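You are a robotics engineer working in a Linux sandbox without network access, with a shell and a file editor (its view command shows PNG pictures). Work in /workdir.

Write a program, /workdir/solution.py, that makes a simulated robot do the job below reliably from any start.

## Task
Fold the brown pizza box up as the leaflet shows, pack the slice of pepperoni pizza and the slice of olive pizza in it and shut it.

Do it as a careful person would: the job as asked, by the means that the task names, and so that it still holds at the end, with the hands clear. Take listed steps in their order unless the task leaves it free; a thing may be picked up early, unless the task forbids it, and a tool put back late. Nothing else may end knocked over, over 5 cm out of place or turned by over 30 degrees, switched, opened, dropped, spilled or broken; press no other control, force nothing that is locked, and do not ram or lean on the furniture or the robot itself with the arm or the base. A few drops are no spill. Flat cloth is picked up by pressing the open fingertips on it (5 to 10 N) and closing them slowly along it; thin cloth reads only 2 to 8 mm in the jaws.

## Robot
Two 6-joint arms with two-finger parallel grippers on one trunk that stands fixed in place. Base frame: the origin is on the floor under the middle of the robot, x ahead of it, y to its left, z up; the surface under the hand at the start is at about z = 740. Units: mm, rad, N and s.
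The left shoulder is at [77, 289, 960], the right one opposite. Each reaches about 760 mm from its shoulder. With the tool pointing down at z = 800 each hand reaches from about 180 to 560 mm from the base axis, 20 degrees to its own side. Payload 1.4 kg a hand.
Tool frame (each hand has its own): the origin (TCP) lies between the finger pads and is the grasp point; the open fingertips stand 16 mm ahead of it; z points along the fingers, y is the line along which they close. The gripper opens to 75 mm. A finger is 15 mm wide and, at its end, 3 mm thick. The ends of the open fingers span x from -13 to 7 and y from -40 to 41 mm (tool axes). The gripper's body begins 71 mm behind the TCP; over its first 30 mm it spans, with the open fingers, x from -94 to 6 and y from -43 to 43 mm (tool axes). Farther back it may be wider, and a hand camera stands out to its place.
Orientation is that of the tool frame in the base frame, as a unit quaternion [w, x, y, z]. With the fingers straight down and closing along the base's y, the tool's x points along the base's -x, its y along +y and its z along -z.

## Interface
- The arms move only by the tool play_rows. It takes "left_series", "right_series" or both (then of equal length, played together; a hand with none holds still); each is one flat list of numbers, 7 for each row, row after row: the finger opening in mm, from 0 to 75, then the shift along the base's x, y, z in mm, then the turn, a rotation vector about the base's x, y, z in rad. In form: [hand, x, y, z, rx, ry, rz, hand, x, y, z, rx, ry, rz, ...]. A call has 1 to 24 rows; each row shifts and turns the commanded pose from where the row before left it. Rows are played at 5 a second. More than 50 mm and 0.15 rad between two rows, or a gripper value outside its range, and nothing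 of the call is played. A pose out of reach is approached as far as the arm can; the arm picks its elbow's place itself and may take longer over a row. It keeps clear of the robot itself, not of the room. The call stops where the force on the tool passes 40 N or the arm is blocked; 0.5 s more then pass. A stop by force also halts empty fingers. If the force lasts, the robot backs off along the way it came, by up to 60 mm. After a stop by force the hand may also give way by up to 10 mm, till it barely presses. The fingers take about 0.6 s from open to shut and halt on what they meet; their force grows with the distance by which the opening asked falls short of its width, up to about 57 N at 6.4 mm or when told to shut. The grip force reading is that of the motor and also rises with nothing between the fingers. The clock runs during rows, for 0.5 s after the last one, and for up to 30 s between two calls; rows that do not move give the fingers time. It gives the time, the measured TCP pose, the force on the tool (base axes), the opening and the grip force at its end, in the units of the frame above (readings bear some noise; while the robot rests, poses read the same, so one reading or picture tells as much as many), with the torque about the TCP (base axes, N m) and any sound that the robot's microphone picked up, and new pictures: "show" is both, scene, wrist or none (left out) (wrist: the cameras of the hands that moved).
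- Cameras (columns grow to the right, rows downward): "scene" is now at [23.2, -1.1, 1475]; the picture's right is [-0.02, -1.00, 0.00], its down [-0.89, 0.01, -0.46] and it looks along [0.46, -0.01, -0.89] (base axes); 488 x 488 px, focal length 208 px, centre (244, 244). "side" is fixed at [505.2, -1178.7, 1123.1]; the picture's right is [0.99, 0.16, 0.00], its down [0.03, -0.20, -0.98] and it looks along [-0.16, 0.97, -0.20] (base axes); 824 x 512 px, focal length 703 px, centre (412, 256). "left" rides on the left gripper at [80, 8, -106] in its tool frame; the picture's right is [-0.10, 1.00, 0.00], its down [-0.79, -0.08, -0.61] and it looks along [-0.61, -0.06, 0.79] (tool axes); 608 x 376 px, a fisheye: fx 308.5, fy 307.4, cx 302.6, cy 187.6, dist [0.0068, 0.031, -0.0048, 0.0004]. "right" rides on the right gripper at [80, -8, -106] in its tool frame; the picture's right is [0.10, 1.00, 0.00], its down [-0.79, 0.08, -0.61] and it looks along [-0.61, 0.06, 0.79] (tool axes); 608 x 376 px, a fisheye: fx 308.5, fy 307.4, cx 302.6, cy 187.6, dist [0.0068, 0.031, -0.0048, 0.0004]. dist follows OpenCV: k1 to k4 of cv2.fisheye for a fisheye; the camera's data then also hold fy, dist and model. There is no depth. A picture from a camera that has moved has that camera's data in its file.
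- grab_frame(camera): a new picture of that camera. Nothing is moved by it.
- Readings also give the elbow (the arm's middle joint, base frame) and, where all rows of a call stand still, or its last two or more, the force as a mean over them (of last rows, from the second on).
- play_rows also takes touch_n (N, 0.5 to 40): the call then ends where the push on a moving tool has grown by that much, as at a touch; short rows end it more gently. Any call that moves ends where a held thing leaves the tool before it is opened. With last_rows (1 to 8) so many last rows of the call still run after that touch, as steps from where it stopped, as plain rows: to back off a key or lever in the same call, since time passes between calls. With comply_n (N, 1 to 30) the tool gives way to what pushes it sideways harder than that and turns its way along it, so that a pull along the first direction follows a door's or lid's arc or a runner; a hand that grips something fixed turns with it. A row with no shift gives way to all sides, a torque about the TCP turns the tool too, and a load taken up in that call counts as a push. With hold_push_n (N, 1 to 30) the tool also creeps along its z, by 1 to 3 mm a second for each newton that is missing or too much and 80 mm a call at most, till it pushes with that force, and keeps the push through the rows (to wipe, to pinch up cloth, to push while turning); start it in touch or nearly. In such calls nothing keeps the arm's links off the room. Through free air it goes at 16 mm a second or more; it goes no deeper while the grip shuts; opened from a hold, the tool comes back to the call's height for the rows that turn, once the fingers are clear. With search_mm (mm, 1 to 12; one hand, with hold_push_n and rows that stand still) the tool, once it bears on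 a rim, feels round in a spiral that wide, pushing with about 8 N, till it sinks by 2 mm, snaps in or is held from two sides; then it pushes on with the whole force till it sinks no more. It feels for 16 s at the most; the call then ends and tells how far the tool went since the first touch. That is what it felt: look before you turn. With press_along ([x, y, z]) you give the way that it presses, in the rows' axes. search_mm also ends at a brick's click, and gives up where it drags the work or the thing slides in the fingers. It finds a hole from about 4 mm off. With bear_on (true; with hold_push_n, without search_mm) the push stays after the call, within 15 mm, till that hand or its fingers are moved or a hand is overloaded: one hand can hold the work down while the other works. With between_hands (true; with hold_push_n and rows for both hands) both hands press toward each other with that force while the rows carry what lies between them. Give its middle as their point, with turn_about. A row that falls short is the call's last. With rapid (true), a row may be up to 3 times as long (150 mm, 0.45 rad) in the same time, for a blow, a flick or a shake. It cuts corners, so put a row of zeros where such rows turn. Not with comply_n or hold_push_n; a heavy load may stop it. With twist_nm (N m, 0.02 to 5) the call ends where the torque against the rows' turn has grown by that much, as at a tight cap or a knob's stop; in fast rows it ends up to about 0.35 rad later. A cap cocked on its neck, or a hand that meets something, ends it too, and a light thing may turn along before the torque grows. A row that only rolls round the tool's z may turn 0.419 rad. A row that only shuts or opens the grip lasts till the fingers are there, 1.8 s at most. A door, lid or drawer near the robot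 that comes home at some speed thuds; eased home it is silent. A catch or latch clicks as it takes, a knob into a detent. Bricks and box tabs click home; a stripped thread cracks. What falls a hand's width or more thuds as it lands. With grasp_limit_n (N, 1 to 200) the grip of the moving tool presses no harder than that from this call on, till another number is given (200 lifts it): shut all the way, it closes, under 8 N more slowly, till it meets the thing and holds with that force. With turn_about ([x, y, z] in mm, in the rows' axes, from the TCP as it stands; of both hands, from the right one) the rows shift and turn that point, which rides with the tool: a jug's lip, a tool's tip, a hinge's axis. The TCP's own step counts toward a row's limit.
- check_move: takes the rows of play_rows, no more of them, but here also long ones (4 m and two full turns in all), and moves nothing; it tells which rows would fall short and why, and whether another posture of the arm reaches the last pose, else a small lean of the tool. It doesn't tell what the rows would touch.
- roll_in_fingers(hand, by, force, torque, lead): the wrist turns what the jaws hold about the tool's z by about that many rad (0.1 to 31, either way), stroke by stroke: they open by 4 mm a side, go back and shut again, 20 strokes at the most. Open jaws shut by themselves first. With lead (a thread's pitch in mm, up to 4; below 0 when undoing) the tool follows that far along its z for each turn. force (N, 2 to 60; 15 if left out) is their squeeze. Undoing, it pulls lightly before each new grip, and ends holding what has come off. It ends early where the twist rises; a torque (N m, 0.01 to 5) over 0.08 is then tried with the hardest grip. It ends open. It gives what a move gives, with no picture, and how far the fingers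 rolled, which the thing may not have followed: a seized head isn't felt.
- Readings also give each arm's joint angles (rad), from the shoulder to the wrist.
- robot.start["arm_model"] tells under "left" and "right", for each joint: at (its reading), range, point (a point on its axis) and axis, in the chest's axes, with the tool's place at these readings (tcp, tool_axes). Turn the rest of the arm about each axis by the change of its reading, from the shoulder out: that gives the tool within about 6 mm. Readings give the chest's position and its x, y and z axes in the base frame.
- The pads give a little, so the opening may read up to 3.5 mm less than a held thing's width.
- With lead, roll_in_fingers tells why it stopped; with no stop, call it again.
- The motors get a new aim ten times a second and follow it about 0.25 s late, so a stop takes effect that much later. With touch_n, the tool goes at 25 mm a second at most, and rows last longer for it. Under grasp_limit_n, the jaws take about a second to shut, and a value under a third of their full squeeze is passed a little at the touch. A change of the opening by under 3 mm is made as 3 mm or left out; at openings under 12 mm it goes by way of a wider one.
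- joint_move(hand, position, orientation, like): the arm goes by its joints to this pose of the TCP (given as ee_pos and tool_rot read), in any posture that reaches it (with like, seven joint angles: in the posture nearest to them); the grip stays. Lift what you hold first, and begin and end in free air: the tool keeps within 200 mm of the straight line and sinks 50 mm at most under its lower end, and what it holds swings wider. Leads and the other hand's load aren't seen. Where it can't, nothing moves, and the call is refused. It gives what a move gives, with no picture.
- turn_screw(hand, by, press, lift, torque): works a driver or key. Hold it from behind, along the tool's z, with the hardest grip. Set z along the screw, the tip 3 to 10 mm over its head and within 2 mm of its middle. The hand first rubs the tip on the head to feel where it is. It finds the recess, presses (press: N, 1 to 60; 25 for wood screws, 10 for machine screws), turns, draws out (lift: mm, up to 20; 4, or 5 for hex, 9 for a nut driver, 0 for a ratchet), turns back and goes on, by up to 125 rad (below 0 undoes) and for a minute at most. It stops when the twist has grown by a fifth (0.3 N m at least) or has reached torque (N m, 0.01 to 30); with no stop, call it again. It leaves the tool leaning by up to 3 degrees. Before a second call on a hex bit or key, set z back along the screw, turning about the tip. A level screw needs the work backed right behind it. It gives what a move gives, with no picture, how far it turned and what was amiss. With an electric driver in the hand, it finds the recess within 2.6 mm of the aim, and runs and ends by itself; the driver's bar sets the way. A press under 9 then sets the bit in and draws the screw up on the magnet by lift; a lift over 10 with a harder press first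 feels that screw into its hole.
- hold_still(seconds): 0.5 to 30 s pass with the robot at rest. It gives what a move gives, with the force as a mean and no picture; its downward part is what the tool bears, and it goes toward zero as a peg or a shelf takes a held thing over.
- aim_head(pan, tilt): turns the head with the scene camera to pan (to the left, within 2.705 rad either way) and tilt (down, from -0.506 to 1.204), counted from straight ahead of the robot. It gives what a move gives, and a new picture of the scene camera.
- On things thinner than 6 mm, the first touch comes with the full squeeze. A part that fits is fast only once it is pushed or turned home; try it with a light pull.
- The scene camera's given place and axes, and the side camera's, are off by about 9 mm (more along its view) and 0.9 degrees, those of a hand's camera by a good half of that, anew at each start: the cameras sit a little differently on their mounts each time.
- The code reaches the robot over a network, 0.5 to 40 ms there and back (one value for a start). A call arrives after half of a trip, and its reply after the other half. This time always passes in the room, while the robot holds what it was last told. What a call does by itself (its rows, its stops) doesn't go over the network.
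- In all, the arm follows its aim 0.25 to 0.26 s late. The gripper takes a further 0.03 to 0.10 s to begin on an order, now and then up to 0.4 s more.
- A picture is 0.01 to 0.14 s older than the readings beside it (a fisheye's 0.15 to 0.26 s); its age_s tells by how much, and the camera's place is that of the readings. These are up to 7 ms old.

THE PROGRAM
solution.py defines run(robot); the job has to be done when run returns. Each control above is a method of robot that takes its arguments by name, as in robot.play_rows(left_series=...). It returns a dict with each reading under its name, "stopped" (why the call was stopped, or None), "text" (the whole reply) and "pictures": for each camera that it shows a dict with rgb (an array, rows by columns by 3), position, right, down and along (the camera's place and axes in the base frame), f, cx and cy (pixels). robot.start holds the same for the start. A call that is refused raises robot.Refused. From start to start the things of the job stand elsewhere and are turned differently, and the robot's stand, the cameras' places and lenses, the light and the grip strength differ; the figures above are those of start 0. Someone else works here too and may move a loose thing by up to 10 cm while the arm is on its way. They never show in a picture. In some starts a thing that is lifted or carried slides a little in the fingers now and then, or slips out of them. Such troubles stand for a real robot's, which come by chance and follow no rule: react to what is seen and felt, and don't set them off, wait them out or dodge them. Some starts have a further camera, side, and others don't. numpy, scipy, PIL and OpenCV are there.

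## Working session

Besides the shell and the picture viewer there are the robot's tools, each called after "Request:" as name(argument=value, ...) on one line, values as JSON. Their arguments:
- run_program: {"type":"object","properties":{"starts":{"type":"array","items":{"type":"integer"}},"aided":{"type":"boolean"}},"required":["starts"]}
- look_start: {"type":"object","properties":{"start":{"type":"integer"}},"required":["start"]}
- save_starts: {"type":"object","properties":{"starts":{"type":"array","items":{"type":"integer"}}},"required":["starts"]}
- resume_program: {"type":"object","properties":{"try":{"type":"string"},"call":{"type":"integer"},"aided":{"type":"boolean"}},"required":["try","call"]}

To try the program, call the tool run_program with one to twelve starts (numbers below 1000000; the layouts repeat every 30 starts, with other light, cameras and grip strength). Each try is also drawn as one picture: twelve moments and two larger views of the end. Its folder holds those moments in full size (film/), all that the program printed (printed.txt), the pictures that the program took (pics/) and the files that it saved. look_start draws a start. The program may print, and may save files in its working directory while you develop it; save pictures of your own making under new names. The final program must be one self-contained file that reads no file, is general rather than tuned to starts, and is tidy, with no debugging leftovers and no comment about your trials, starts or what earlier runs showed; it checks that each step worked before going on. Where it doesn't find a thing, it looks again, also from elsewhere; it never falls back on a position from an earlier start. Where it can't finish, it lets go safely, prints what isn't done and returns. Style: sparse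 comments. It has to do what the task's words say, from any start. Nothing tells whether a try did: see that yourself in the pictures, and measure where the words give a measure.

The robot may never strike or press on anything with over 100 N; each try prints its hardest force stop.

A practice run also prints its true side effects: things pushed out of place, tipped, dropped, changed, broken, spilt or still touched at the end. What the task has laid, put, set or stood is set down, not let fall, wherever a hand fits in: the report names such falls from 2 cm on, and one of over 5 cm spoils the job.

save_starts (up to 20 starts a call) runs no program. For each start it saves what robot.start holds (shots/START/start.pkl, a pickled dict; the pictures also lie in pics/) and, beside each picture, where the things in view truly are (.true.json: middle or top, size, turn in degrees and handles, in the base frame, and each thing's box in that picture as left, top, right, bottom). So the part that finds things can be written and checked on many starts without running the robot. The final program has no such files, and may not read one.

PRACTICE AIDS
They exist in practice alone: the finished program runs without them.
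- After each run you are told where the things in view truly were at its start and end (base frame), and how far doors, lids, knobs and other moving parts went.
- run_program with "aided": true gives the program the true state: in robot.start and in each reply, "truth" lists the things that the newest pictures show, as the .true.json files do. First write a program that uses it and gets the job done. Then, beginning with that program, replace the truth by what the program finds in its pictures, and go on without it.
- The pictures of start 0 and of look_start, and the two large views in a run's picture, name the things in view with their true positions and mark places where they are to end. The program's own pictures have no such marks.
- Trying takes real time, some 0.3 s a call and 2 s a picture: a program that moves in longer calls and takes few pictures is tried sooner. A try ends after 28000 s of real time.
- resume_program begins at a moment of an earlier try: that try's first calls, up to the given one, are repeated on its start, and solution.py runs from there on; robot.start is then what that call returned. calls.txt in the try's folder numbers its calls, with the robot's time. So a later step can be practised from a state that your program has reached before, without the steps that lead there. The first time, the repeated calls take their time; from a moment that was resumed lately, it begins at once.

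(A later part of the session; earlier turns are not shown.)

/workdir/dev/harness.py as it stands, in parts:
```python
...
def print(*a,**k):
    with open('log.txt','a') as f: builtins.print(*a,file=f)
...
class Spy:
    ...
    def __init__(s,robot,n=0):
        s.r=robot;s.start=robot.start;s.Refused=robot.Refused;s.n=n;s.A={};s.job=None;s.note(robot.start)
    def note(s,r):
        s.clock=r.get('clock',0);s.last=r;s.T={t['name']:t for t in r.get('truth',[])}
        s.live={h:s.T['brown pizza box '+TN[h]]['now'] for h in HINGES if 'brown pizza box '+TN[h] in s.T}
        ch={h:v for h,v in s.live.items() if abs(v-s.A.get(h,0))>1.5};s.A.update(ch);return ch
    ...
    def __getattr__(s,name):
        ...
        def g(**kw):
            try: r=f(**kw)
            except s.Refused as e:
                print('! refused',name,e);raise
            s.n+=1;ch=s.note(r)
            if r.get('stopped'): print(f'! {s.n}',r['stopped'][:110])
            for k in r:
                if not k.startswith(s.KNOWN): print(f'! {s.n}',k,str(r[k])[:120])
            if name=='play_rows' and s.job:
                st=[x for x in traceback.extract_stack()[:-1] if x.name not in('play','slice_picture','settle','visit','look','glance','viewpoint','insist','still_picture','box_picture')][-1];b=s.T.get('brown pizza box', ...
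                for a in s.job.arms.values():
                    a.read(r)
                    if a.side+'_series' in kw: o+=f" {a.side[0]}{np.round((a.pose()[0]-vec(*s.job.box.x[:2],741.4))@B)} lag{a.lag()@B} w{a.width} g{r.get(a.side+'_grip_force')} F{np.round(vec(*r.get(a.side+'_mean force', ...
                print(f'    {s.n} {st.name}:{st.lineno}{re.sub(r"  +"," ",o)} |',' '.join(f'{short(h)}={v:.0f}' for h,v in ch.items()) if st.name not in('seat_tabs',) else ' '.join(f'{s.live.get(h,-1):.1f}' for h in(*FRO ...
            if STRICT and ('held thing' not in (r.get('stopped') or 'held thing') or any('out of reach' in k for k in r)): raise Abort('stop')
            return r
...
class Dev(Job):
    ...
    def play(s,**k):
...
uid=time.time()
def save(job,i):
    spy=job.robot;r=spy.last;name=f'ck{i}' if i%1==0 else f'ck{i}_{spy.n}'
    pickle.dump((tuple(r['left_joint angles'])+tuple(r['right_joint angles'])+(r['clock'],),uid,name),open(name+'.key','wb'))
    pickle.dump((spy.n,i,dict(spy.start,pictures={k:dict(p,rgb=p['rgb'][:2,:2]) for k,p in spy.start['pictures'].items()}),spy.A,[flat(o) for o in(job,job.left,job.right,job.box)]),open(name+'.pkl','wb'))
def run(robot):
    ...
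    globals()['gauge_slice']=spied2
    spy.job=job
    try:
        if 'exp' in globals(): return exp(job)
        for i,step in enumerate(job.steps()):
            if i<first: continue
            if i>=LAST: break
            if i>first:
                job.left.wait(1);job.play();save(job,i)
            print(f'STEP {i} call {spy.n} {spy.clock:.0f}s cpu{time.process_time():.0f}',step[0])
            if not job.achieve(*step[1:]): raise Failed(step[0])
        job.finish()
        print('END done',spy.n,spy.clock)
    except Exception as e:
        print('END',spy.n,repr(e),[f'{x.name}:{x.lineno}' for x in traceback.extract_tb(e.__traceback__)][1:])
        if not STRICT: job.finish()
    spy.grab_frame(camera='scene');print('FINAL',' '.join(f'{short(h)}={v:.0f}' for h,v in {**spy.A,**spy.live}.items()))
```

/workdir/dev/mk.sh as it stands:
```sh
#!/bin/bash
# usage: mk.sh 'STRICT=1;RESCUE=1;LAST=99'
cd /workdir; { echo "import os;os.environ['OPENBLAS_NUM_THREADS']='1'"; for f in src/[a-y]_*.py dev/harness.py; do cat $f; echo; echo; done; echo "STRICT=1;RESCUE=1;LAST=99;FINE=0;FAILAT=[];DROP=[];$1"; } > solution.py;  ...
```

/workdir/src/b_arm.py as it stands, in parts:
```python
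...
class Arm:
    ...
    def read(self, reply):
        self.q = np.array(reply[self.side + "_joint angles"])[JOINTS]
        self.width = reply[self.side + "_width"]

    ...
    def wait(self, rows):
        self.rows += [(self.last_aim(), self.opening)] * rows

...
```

View /workdir/runs/093_start213/film.png

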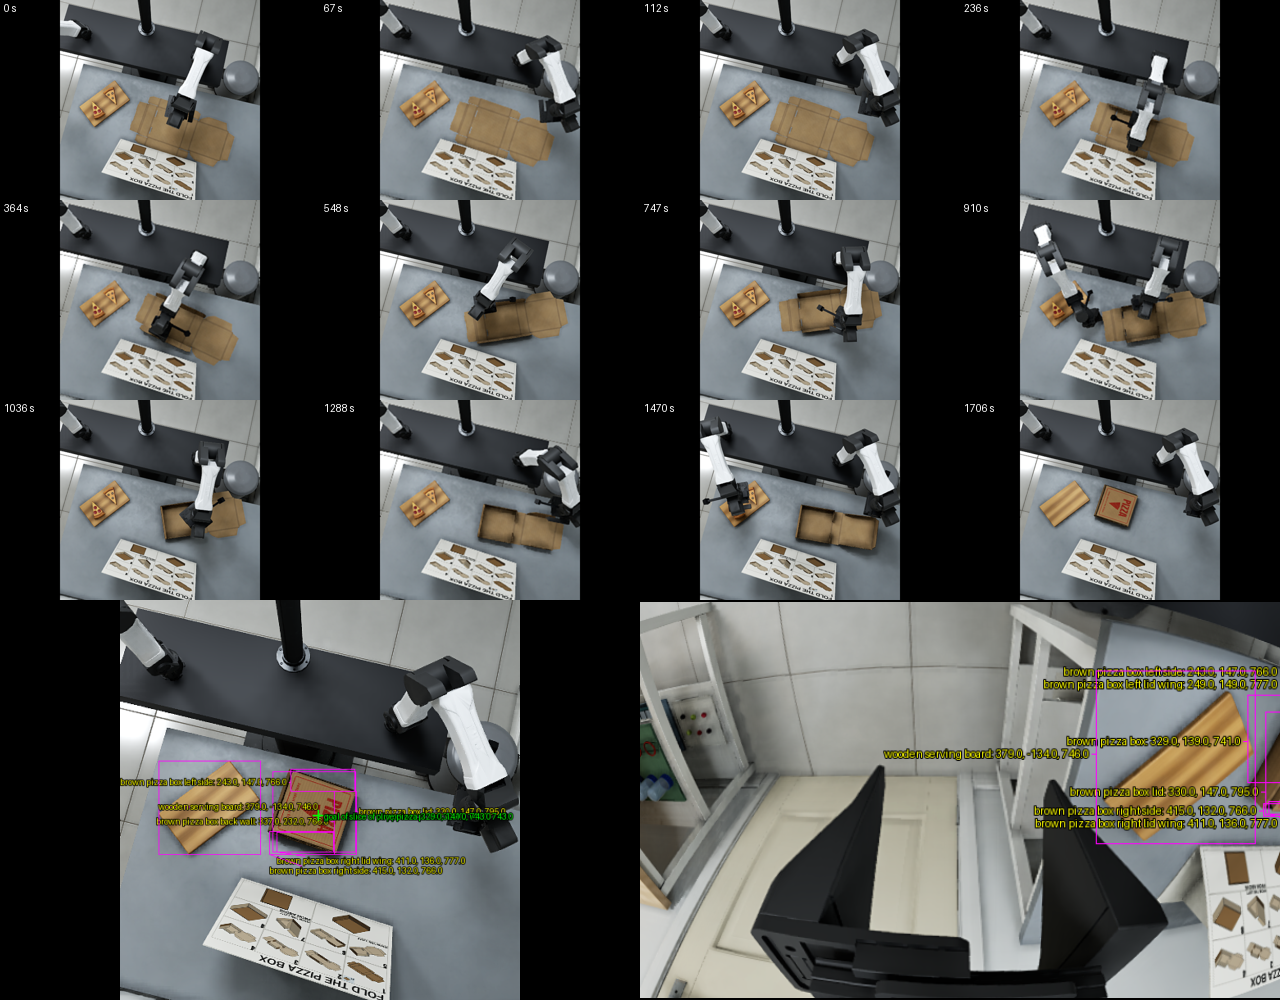

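```bash
cd /workdir && python3 - <<'EOF'
def sub(f,a,b):
    s=open(f).read();assert s.count(a)==1,(f,a,s.count(a));open(f,'w').write(s.replace(a,b))
h='dev/harness.py'
sub(h,"s.n+=1;ch=s.note(r)\n","s.n+=1;ch=s.note(r)\n            if name=='play_rows': s.played=r,s.n\n")
sub(h,"spy=job.robot;r=spy.last;name","spy=job.robot;r,n=spy.played;name")
sub(h,"pickle.dump((spy.n,i,","pickle.dump((n,i,")
sub(h,"job.left.wait(1);job.play();save(job,i)","save(job,i)")
sub(h,"print(f'STEP {i} call {spy.n} ","print(f'STEP {i} call {spy.played[1]} ")
sub(h,"s.job=None;s.note","s.job=None;s.played=None,n;s.note")
EOF
dev/mk.sh 'STRICT=0;RESCUE=0'
```

```text
(no output)
```

Request:
run_program(starts=[215,219,213,220,216,212], aided=true)

```text
start 215: the program ran to its end; ended at 4 s after 4 calls; force stops 0; side effects: none; picture: runs/094_start215/film.png
truly, at the start (base frame, mm): brown pizza box middle [442.0, 63.0, 741.0], turned -17.0 degrees; slice of pepperoni pizza middle [369.0, -365.0, 761.0], turned -105.0 degrees; brown pizza box inside top [443.0, 64.0, 743.0], turned -17.0 degrees; slice of olive pizza middle [377.0, -258.0, 761.0], turned 77.0 degrees; brown pizza box left lid wing middle [413.0, 312.0, 741.0], turned to 0.0 degrees (shut 90.0, open 0.0); wooden serving board middle [373.0, -312.0, 746.0], turned -5.0 degrees; brown pizza box left back ear middle [371.0, 205.0, 741.0], turned to 0.0 degrees (shut 90.0, open 0.0); brown pizza box inner wall middle [393.0, -100.0, 741.0], turned to 0.0 degrees (shut 90.0, open 0.0); brown pizza box lid flap middle [540.0, 380.0, 741.0], turned to 0.0 degrees (shut 90.0, open 0.0); brown pizza box lid middle [509.0, 279.0, 741.0], turned to 0.0 degrees (shut 90.0, open 0.0); brown pizza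 box wall top middle [400.0, -74.0, 741.0], turned to -0.0 degrees (shut 90.0, open 0.0); brown pizza box front wall middle [409.0, -48.0, 741.0], turned to -0.0 degrees (shut 90.0, open 0.0); brown pizza box left front ear middle [302.0, -17.0, 741.0], turned to -0.0 degrees (shut 90.0, open 0.0); brown pizza box back wall middle [476.0, 173.0, 741.0], turned to -0.0 degrees (shut 90.0, open 0.0); brown pizza box right front ear middle [514.0, -82.0, 741.0], turned to -0.0 degrees (shut 90.0, open 0.0); brown pizza box left side middle [337.0, 95.0, 741.0], turned to 0.0 degrees (shut 90.0, open 0.0)
truly, at the end (base frame, mm): brown pizza box middle [442.0, 63.0, 741.0], turned -17.0 degrees; slice of pepperoni pizza middle [369.0, -365.0, 761.0], turned -105.0 degrees; brown pizza box inside top [443.0, 64.0, 743.0], turned -17.0 degrees; slice of olive pizza middle [377.0, -258.0, 761.0], turned 77.0 degrees; wooden serving board middle [373.0, -312.0, 746.0], turned -5.0 degrees; brown pizza box left lid wing middle [413.0, 312.0, 741.0], turned to 0.0 degrees (shut 90.0, open 0.0); brown pizza box left back ear middle [371.0, 205.0, 741.0], turned to 0.0 degrees (shut 90.0, open 0.0); brown pizza box lid flap middle [540.0, 380.0, 741.0], turned to 0.0 degrees (shut 90.0, open 0.0); brown pizza box lid middle [509.0, 279.0, 741.0], turned to 0.0 degrees (shut 90.0, open 0.0)
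truly, parts that move: brown pizza box left lid wing turns from 90 (shut) to 0 (open) degrees: 0 at the start, 0 to 0 on the way, 0 at the end; brown pizza box left back ear turns from 90 (shut) to 0 (open) degrees: 0 at the start, 0 to 0 on the way, 0 at the end; brown pizza box inner wall turns from 90 (shut) to 0 (open) degrees: 0 at the start, 0 to 0 on the way, 0 at the end; brown pizza box lid flap turns from 90 (shut) to 0 (open) degrees: 0 at the start, 0 to 0 on the way, 0 at the end; brown pizza box lid turns from 90 (shut) to 0 (open) degrees: 0 at the start, 0 to 0 on the way, 0 at the end; brown pizza box wall top turns from 90 (shut) to 0 (open) degrees: -0 at the start, -0 to -0 on the way, -0 at the end; brown pizza box front wall turns from 90 (shut) to 0 (open) degrees: -0 at the start, -0 to -0 on the way, -0 at the end; brown pizza box left front ear turns from 90 (shut) to 0 (open) degrees: -0 at the start, -0 to -0 on the way, -0 at the end

start 219: the program ran to its end; ended at 7 s after 4 calls; force stops 0; side effects: none; picture: runs/094_start219/film.png
truly, at the start (base frame, mm): brown pizza box middle [314.0, 79.0, 741.0], turned 11.0 degrees; slice of pepperoni pizza middle [350.0, -206.0, 761.0], turned 20.0 degrees; brown pizza box inside top [314.0, 81.0, 743.0], turned 11.0 degrees; slice of olive pizza middle [258.0, -261.0, 761.0], turned -158.0 degrees; wooden serving board middle [304.0, -234.0, 746.0], turned 120.0 degrees; brown pizza box right side middle [423.0, 100.0, 741.0], turned to 0.0 degrees (shut 90.0, open 0.0); brown pizza box back wall middle [292.0, 193.0, 741.0], turned to -0.0 degrees (shut 90.0, open 0.0); brown pizza box front wall middle [336.0, -35.0, 741.0], turned to -0.0 degrees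 (shut 90.0, open 0.0); brown pizza box left side middle [205.0, 58.0, 741.0], turned to 0.0 degrees (shut 90.0, open 0.0); brown pizza box wall top middle [341.0, -62.0, 741.0], turned to -0.0 degrees (shut 90.0, open 0.0); brown pizza box right back ear middle [401.0, 213.0, 741.0], turned to 0.0 degrees (shut 90.0, open 0.0); brown pizza box inner wall middle [346.0, -88.0, 741.0], turned to 0.0 degrees (shut 90.0, open 0.0); brown pizza box right front ear middle [445.0, -16.0, 741.0], turned to -0.0 degrees (shut 90.0, open 0.0); brown pizza box left back ear middle [184.0, 171.0, 741.0], turned to 0.0 degrees (shut 90.0, open 0.0); brown pizza box left front ear middle [228.0, -57.0, 741.0], turned to -0.0 degrees (shut 90.0, open 0.0); brown pizza box lid middle [271.0, 301.0, 741.0], turned to 0.0 degrees (shut 90.0, open 0.0)
truly, at the end (base frame, mm): brown pizza box middle [314.0, 79.0, 741.0], turned 11.0 degrees; slice of pepperoni pizza middle [350.0, -206.0, 761.0], turned 20.0 degrees; brown pizza box inside top [314.0, 81.0, 743.0], turned 11.0 degrees; slice of olive pizza middle [258.0, -261.0, 761.0], turned -158.0 degrees; brown pizza box lid flap middle [251.0, 405.0, 741.0], turned to 0.0 degrees (shut 90.0, open 0.0); brown pizza box lid middle [271.0, 301.0, 741.0], turned to 0.0 degrees (shut 90.0, open 0.0); brown pizza box right lid wing middle [370.0, 323.0, 741.0], turned to 0.0 degrees (shut 90.0, open 0.0); brown pizza box left lid wing middle [172.0, 285.0, 741.0], turned to 0.0 degrees (shut 90.0, open 0.0); wooden serving board middle [304.0, -234.0, 746.0], turned 120.0 degrees; brown pizza box back wall middle [292.0, 193.0, 741.0], turned to -0.0 degrees (shut 90.0, open 0.0); brown pizza box right back ear middle [401.0, 213.0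, 741.0], turned to 0.0 degrees (shut 90.0, open 0.0); brown pizza box left back ear middle [184.0, 171.0, 741.0], turned to 0.0 degrees (shut 90.0, open 0.0)
truly, parts that move: brown pizza box right side turns from 90 (shut) to 0 (open) degrees: 0 at the start, 0 to 0 on the way, 0 at the end; brown pizza box back wall turns from 90 (shut) to 0 (open) degrees: -0 at the start, -0 to -0 on the way, -0 at the end; brown pizza box front wall turns from 90 (shut) to 0 (open) degrees: -0 at the start, -0 to -0 on the way, -0 at the end; brown pizza box left side turns from 90 (shut) to 0 (open) degrees: 0 at the start, 0 to 0 on the way, 0 at the end; brown pizza box wall top turns from 90 (shut) to 0 (open) degrees: -0 at the start, -0 to -0 on the way, -0 at the end; brown pizza box right back ear turns from 90 (shut) to 0 (open) degrees: 0 at the start, 0 to 0 on the way, 0 at the end; brown pizza box inner wall turns from 90 (shut) to 0 (open) degrees: 0 at the start, 0 to 0 on the way, 0 at the end; brown pizza box right front ear turns from 90 (shut) to 0 (open) degrees: -0 at the start, -0 to -0 on the way, -0 at the end

start 213: the program ran to its end; ended at 4 s after 4 calls; force stops 0; side effects: none; picture: runs/094_start213/film.png
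truly, at the start (base frame, mm): brown pizza box middle [422.0, 230.0, 741.0], turned -5.0 degrees; slice of pepperoni pizza middle [421.0, -167.0, 761.0], turned -48.0 degrees; brown pizza box inside top [422.0, 232.0, 743.0], turned -5.0 degrees; slice of olive pizza middle [337.0, -101.0, 761.0], turned 134.0 degrees; brown pizza box left side middle [312.0, 241.0, 741.0], turned to 0.0 degrees (shut 90.0, open 0.0); brown pizza box left back ear middle [323.0, 355.0, 741.0], turned to 0.0 degrees (shut 90.0, open 0.0); brown pizza box left front ear middle [301.0, 124.0, 741.0], turned to -0.0 degrees (shut 90.0, open 0.0); brown pizza box back wall middle [433.0, 346.0, 741.0], turned to -0.0 degrees (shut 90.0, open 0.0); brown pizza box front wall middle [411.0, 115.0, 741.0], turned to -0.0 degrees (shut 90.0, open 0.0); brown pizza box wall top middle [409.0, 88.0, 741.0], turned to -0.0 degrees (shut 90.0, open 0.0); brown pizza box left lid wing middle [343.0, 468.0, 741.0], turned to 0.0 degrees (shut 90.0, open 0.0); brown pizza box inner wall middle [406.0, 61.0, 741.0], turned to 0.0 degrees (shut 90.0, open 0.0); brown pizza box right side middle [532.0, 220.0, 741.0], turned to 0.0 degrees (shut 90.0, open 0.0); brown pizza box lid middle [443.0, 456.0, 741.0], turned to 0.0 degrees (shut 90.0, open 0.0); brown pizza box right back ear middle [543.0, 335.0, 741.0], turned to 0.0 degrees (shut 90.0, open 0.0); brown pizza box right front ear middle [521.0, 103.0, 741.0], turned to -0.0 degrees (shut 90.0, open 0.0)
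truly, at the end (base frame, mm): brown pizza box middle [422.0, 230.0, 741.0], turned -5.0 degrees; slice of pepperoni pizza middle [421.0, -167.0, 761.0], turned -48.0 degrees; brown pizza box inside top [422.0, 232.0, 743.0], turned -5.0 degrees; slice of olive pizza middle [337.0, -101.0, 761.0], turned 134.0 degrees; brown pizza box left lid wing middle [343.0, 468.0, 741.0], turned to 0.0 degrees (shut 90.0, open 0.0); brown pizza box left back ear middle [323.0, 355.0, 741.0], turned to 0.0 degrees (shut 90.0, open 0.0); brown pizza box lid middle [443.0, 456.0, 741.0], turned to 0.0 degrees (shut 90.0, open 0.0); brown pizza box lid flap middle [453.0, 561.0, 741.0], turned to 0.0 degrees (shut 90.0, open 0.0); brown pizza box back wall middle [433.0, 346.0, 741.0], turned to -0.0 degrees (shut 90.0, open 0.0); brown pizza box left side middle [312.0, 241.0, 741.0], turned to 0.0 degrees (shut 90.0, open 0.0); brown pizza box right lid wing middle [544.0, 449.0, 741.0], turned to 0.0 degrees (shut 90.0, open 0.0); brown pizza box right back ear middle [543.0, 335.0, 741.0], turned to 0.0 degrees (shut 90.0, open 0.0); brown pizza box left front ear middle [301.0, 124.0, 741.0], turned to -0.0 degrees (shut 90.0, open 0.0); wooden serving board middle [379.0, -134.0, 746.0], turned 52.0 degrees
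truly, parts that move: brown pizza box left side turns from 90 (shut) to 0 (open) degrees: 0 at the start, 0 to 0 on the way, 0 at the end; brown pizza box left back ear turns from 90 (shut) to 0 (open) degrees: 0 at the start, 0 to 0 on the way, 0 at the end; brown pizza box left front ear turns from 90 (shut) to 0 (open) degrees: -0 at the start, -0 to -0 on the way, -0 at the end; brown pizza box back wall turns from 90 (shut) to 0 (open) degrees: -0 at the start, -0 to -0 on the way, -0 at the end; brown pizza box front wall turns from 90 (shut) to 0 (open) degrees: -0 at the start, -0 to -0 on the way, -0 at the end; brown pizza box wall top turns from 90 (shut) to 0 (open) degrees: -0 at the start, -0 to -0 on the way, -0 at the end; brown pizza box left lid wing turns from 90 (shut) to 0 (open) degrees: 0 at the start, 0 to 0 on the way, 0 at the end; brown pizza box inner wall turns from 90 (shut) to 0 (open) degrees: 0 at the start, 0 to 0 on the way, 0 at the end

start 220: the program ran to its end; ended at 5 s after 4 calls; force stops 0; side effects: none; picture: runs/094_start220/film.png
truly, at the start (base frame, mm): brown pizza box middle [375.0, 157.0, 741.0], turned -15.0 degrees; slice of pepperoni pizza middle [563.0, -224.0, 761.0], turned -75.0 degrees; brown pizza box inside top [375.0, 159.0, 743.0], turned -15.0 degrees; slice of olive pizza middle [517.0, -128.0, 761.0], turned 107.0 degrees; brown pizza box left side middle [268.0, 187.0, 741.0], turned to 0.0 degrees (shut 90.0, open 0.0); brown pizza box front wall middle [344.0, 46.0, 741.0], turned to -0.0 degrees (shut 90.0, open 0.0); brown pizza box left front ear middle [237.0, 73.0, 741.0], turned to -0.0 degrees (shut 90.0, open 0.0); brown pizza box wall top middle [336.0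, 19.0, 741.0], turned to -0.0 degrees (shut 90.0, open 0.0); brown pizza box inner wall middle [329.0, -7.0, 741.0], turned to 0.0 degrees (shut 90.0, open 0.0); brown pizza box right side middle [481.0, 128.0, 741.0], turned to 0.0 degrees (shut 90.0, open 0.0); brown pizza box left back ear middle [299.0, 298.0, 741.0], turned to 0.0 degrees (shut 90.0, open 0.0); brown pizza box back wall middle [405.0, 269.0, 741.0], turned to -0.0 degrees (shut 90.0, open 0.0); brown pizza box right front ear middle [450.0, 14.0, 741.0], turned to -0.0 degrees (shut 90.0, open 0.0); brown pizza box right back ear middle [512.0, 239.0, 741.0], turned to 0.0 degrees (shut 90.0, open 0.0); brown pizza box lid middle [435.0, 375.0, 741.0], turned to 0.0 degrees (shut 90.0, open 0.0); brown pizza box left lid wing middle [339.0, 405.0, 741.0], turned to 0.0 degrees (shut 90.0, open 0.0)
truly, at the end (base frame, mm): brown pizza box middle [375.0, 157.0, 741.0], turned -15.0 degrees; slice of pepperoni pizza middle [563.0, -224.0, 761.0], turned -75.0 degrees; brown pizza box inside top [375.0, 159.0, 743.0], turned -15.0 degrees; slice of olive pizza middle [517.0, -128.0, 761.0], turned 107.0 degrees; brown pizza box left lid wing middle [339.0, 405.0, 741.0], turned to 0.0 degrees (shut 90.0, open 0.0); brown pizza box left back ear middle [299.0, 298.0, 741.0], turned to 0.0 degrees (shut 90.0, open 0.0); brown pizza box lid middle [435.0, 375.0, 741.0], turned to 0.0 degrees (shut 90.0, open 0.0); brown pizza box lid flap middle [463.0, 477.0, 741.0], turned to 0.0 degrees (shut 90.0, open 0.0); brown pizza box back wall middle [405.0, 269.0, 741.0], turned to -0.0 degrees (shut 90.0, open 0.0); brown pizza box left side middle [268.0, 187.0, 741.0], turned to 0.0 degrees (shut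 90.0, open 0.0); brown pizza box right lid wing middle [533.0, 351.0, 741.0], turned to 0.0 degrees (shut 90.0, open 0.0); brown pizza box right back ear middle [512.0, 239.0, 741.0], turned to 0.0 degrees (shut 90.0, open 0.0)
truly, parts that move: brown pizza box left side turns from 90 (shut) to 0 (open) degrees: 0 at the start, 0 to 0 on the way, 0 at the end; brown pizza box front wall turns from 90 (shut) to 0 (open) degrees: -0 at the start, -0 to -0 on the way, -0 at the end; brown pizza box left front ear turns from 90 (shut) to 0 (open) degrees: -0 at the start, -0 to -0 on the way, -0 at the end; brown pizza box wall top turns from 90 (shut) to 0 (open) degrees: -0 at the start, -0 to -0 on the way, -0 at the end; brown pizza box inner wall turns from 90 (shut) to 0 (open) degrees: 0 at the start, 0 to 0 on the way, 0 at the end; brown pizza box right side turns from 90 (shut) to 0 (open) degrees: 0 at the start, 0 to 0 on the way, 0 at the end; brown pizza box left back ear turns from 90 (shut) to 0 (open) degrees: 0 at the start, 0 to 0 on the way, 0 at the end; brown pizza box back wall turns from 90 (shut) to 0 (open) degrees: -0 at the start, -0 to -0 on the way, -0 at the end

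start 216: the program ran to its end; ended at 5 s after 4 calls; force stops 0; side effects: none; picture: runs/094_start216/film.png
truly, at the start (base frame, mm): brown pizza box middle [370.0, 222.0, 741.0], turned 8.0 degrees; slice of pepperoni pizza middle [453.0, -179.0, 761.0], turned -95.0 degrees; brown pizza box inside top [370.0, 224.0, 743.0], turned 8.0 degrees; slice of olive pizza middle [442.0, -73.0, 761.0], turned 87.0 degrees; brown pizza box front wall middle [385.0, 108.0, 741.0], turned to -0.0 degrees (shut 90.0, open 0.0); brown pizza box wall top middle [389.0, 81.0, 741.0], turned to -0.0 degrees (shut 90.0, open 0.0); brown pizza box left side middle [260.0, 208.0, 741.0], turned to 0.0 degrees (shut 90.0, open 0.0); brown pizza box left front ear middle [276.0, 91.0, 741.0], turned to -0.0 degrees (shut 90.0, open 0.0); brown pizza box inner wall middle [392.0, 54.0, 741.0], turned to 0.0 degrees (shut 90.0, open 0.0); brown pizza box right side middle [480.0, 237.0, 741.0], turned to 0.0 degrees (shut 90.0, open 0.0); brown pizza box right front ear middle [495.0, 121.0, 741.0], turned to -0.0 degrees (shut 90.0, open 0.0); brown pizza box back wall middle [355.0, 337.0, 741.0], turned to -0.0 degrees (shut 90.0, open 0.0); brown pizza box left back ear middle [245.0, 322.0, 741.0], turned to 0.0 degrees (shut 90.0, open 0.0); brown pizza box right back ear middle [464.0, 351.0, 741.0], turned to 0.0 degrees (shut 90.0, open 0.0); brown pizza box lid middle [340.0, 447.0, 741.0], turned to 0.0 degrees (shut 90.0, open 0.0); brown pizza box left lid wing middle [240.0, 437.0, 741.0], turned to 0.0 degrees (shut 90.0, open 0.0)
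truly, at the end (base frame, mm): brown pizza box middle [370.0, 222.0, 741.0], turned 8.0 degrees; slice of pepperoni pizza middle [453.0, -179.0, 761.0], turned -95.0 degrees; brown pizza box inside top [370.0, 224.0, 743.0], turned 8.0 degrees; slice of olive pizza middle [442.0, -73.0, 761.0], turned 87.0 degrees; brown pizza box left lid wing middle [240.0, 437.0, 741.0], turned to 0.0 degrees (shut 90.0, open 0.0); brown pizza box lid middle [340.0, 447.0, 741.0], turned to 0.0 degrees (shut 90.0, open 0.0); brown pizza box lid flap middle [326.0, 552.0, 741.0], turned to 0.0 degrees (shut 90.0, open 0.0); brown pizza box left back ear middle [245.0, 322.0, 741.0], turned to 0.0 degrees (shut 90.0, open 0.0); brown pizza box back wall middle [355.0, 337.0, 741.0], turned to -0.0 degrees (shut 90.0, open 0.0); brown pizza box right lid wing middle [439.0, 463.0, 741.0], turned to 0.0 degrees (shut 90.0, open 0.0); brown pizza box right back ear middle [464.0, 351.0, 741.0], turned to 0.0 degrees (shut 90.0, open 0.0); brown pizza box left side middle [260.0, 208.0, 741.0], turned to 0.0 degrees (shut 90.0, open 0.0); brown pizza box right side middle [480.0, 237.0, 741.0], turned to 0.0 degrees (shut 90.0, open 0.0); brown pizza box left front ear middle [276.0, 91.0, 741.0], turned to -0.0 degrees (shut 90.0, open 0.0)
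truly, parts that move: brown pizza box front wall turns from 90 (shut) to 0 (open) degrees: -0 at the start, -0 to -0 on the way, -0 at the end; brown pizza box wall top turns from 90 (shut) to 0 (open) degrees: -0 at the start, -0 to -0 on the way, -0 at the end; brown pizza box left side turns from 90 (shut) to 0 (open) degrees: 0 at the start, 0 to 0 on the way, 0 at the end; brown pizza box left front ear turns from 90 (shut) to 0 (open) degrees: -0 at the start, -0 to -0 on the way, -0 at the end; brown pizza box inner wall turns from 90 (shut) to 0 (open) degrees: 0 at the start, 0 to 0 on the way, 0 at the end; brown pizza box right side turns from 90 (shut) to 0 (open) degrees: 0 at the start, 0 to 0 on the way, 0 at the end; brown pizza box right front ear turns from 90 (shut) to 0 (open) degrees: -0 at the start, -0 to -0 on the way, -0 at the end; brown pizza box back wall turns from 90 (shut) to 0 (open) degrees: -0 at the start, -0 to -0 on the way, -0 at the end

start 212: the program ran to its end; ended at 3 s after 4 calls; force stops 0; side effects: none; picture: runs/094_start212/film.png
truly, at the start (base frame, mm): brown pizza box middle [449.0, 195.0, 741.0], turned 1.0 degrees; slice of pepperoni pizza middle [573.0, -222.0, 761.0], turned -144.0 degrees; brown pizza box inside top [449.0, 196.0, 743.0], turned 1.0 degrees; slice of olive pizza middle [647.0, -145.0, 761.0], turned 38.0 degrees; brown pizza box left lid wing middle [344.0, 422.0, 741.0], turned to 0.0 degrees (shut 90.0, open 0.0); brown pizza box lid flap middle [442.0, 527.0, 741.0], turned to 0.0 degrees (shut 90.0, open 0.0); brown pizza box lid middle [445.0, 421.0, 741.0], turned to 0.0 degrees (shut 90.0, open 0.0); brown pizza box left back ear middle [336.0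, 308.0, 741.0], turned to 0.0 degrees (shut 90.0, open 0.0); brown pizza box right lid wing middle [545.0, 426.0, 741.0], turned to 0.0 degrees (shut 90.0, open 0.0); brown pizza box back wall middle [447.0, 310.0, 741.0], turned to -0.0 degrees (shut 90.0, open 0.0); brown pizza box right back ear middle [557.0, 312.0, 741.0], turned to 0.0 degrees (shut 90.0, open 0.0); brown pizza box left side middle [338.0, 192.0, 741.0], turned to 0.0 degrees (shut 90.0, open 0.0)
truly, at the end (base frame, mm): brown pizza box middle [449.0, 195.0, 741.0], turned 1.0 degrees; slice of pepperoni pizza middle [573.0, -222.0, 761.0], turned -144.0 degrees; brown pizza box inside top [449.0, 196.0, 743.0], turned 1.0 degrees; slice of olive pizza middle [647.0, -145.0, 761.0], turned 38.0 degrees; brown pizza box left lid wing middle [344.0, 422.0, 741.0], turned to 0.0 degrees (shut 90.0, open 0.0); brown pizza box left back ear middle [336.0, 308.0, 741.0], turned to 0.0 degrees (shut 90.0, open 0.0); brown pizza box lid flap middle [442.0, 527.0, 741.0], turned to 0.0 degrees (shut 90.0, open 0.0); brown pizza box lid middle [445.0, 421.0, 741.0], turned to 0.0 degrees (shut 90.0, open 0.0); brown pizza box back wall middle [447.0, 310.0, 741.0], turned to -0.0 degrees (shut 90.0, open 0.0); brown pizza box left side middle [338.0, 192.0, 741.0], turned to 0.0 degrees (shut 90.0, open 0.0); brown pizza box right lid wing middle [545.0, 426.0, 741.0], turned to 0.0 degrees (shut 90.0, open 0.0); brown pizza box right back ear middle [557.0, 312.0, 741.0], turned to 0.0 degrees (shut 90.0, open 0.0)
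truly, parts that move: brown pizza box left lid wing turns from 90 (shut) to 0 (open) degrees: 0 at the start, 0 to 0 on the way, 0 at the end; brown pizza box lid flap turns from 90 (shut) to 0 (open) degrees: 0 at the start, 0 to 0 on the way, 0 at the end; brown pizza box lid turns from 90 (shut) to 0 (open) degrees: 0 at the start, 0 to 0 on the way, 0 at the end; brown pizza box left back ear turns from 90 (shut) to 0 (open) degrees: 0 at the start, 0 to 0 on the way, 0 at the end; brown pizza box right lid wing turns from 90 (shut) to 0 (open) degrees: 0 at the start, 0 to 0 on the way, 0 at the end; brown pizza box back wall turns from 90 (shut) to 0 (open) degrees: -0 at the start, -0 to -0 on the way, -0 at the end; brown pizza box right back ear turns from 90 (shut) to 0 (open) degrees: 0 at the start, 0 to 0 on the way, 0 at the end; brown pizza box left side turns from 90 (shut) to 0 (open) degrees: 0 at the start, 0 to 0 on the way, 0 at the end
```

```bash
cd /workdir && cat runs/094_start212/log.txt | cut -c1-300; grep -n 'short' solution.py | cut -c1-140
```

```text
STEP 0 call 0 0s cpu0 find the things
    1 travel:1227 l[235. 483. 230.] lag[-0.1 0.9 -1.6] w74.9 g0.1 F[ 1. -0. 1.] |  449 195 741 1.0 0
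    2 travel:1227 r[ 235. -481. 229.] lag[ 0.3 -2.5 -1.1] w74.9 g0.0 F[ 0. -1. 1.] |  449 195 741 1.0 0
END 3 NameError("name 'least_squares' is not defined") ['achieve:2660', 'survey:2818', 'survey:1997', 'overview:1975', 'picture:2780', 'place:2744']
FINAL back=-0 lid=0 flap=0 be+=0 w+=0 s-=0 be-=0 w-=0
1149:            short = "".join(f"{key} {reply[key]}" for key in reply if "out of reach" in key)
1150:            why = reply["stopped"] or short
2502:        # Fingertips that drag on the board stop short of the slice.
2730:def short(n): return n if isinstance(n,str) else ''.join(w[0] for w in n[0].split())+('+' if n[1]>0 else '-')
2761:                print(f'    {s.n} {st.name}:{st.lineno}{re.sub(r"  +"," ",o)} |',' '.join(f'{short(h)}={v:.0f}' for h,v in ch.items()) 
2792:            if h in hinges or abs(d)>4: o+=f' {short(h)}={v:.0f}{d:+.0f}'
2802:            print(f'  L{r.n} recognise',None if st is None else states.index(st),'' if t is None or s.offset is None else (s.box.place-
2880:    spy.grab_frame(camera='scene');print('FINAL',' '.join(f'{short(h)}={v:.0f}' for h,v in {**spy.A,**spy.live}.items()))
```

```bash
cd /workdir && sed -i '1a from scipy.optimize import least_squares' dev/harness.py && dev/mk.sh 'STRICT=0;RESCUE=0' && grep -n -A4 '^def save' solution.py | cut -c1-200; rm -rf runs/094_*/v
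```

```text
2837:def save(job,i):
2838-    spy=job.robot;r,n=spy.played;name=f'ck{i}' if i%1==0 else f'ck{i}_{spy.n}'
2839-    pickle.dump((tuple(r['left_joint angles'])+tuple(r['right_joint angles'])+(r['clock'],),uid,name),open(name+'.key','wb'))
2840-    pickle.dump((n,i,dict(spy.start,pictures={k:dict(p,rgb=p['rgb'][:2,:2]) for k,p in spy.start['pictures'].items()}),spy.A,[flat(o) for o in(job,job.left,job.right,job.box)]),open(name+'.pkl','
2841-def run(robot):
```

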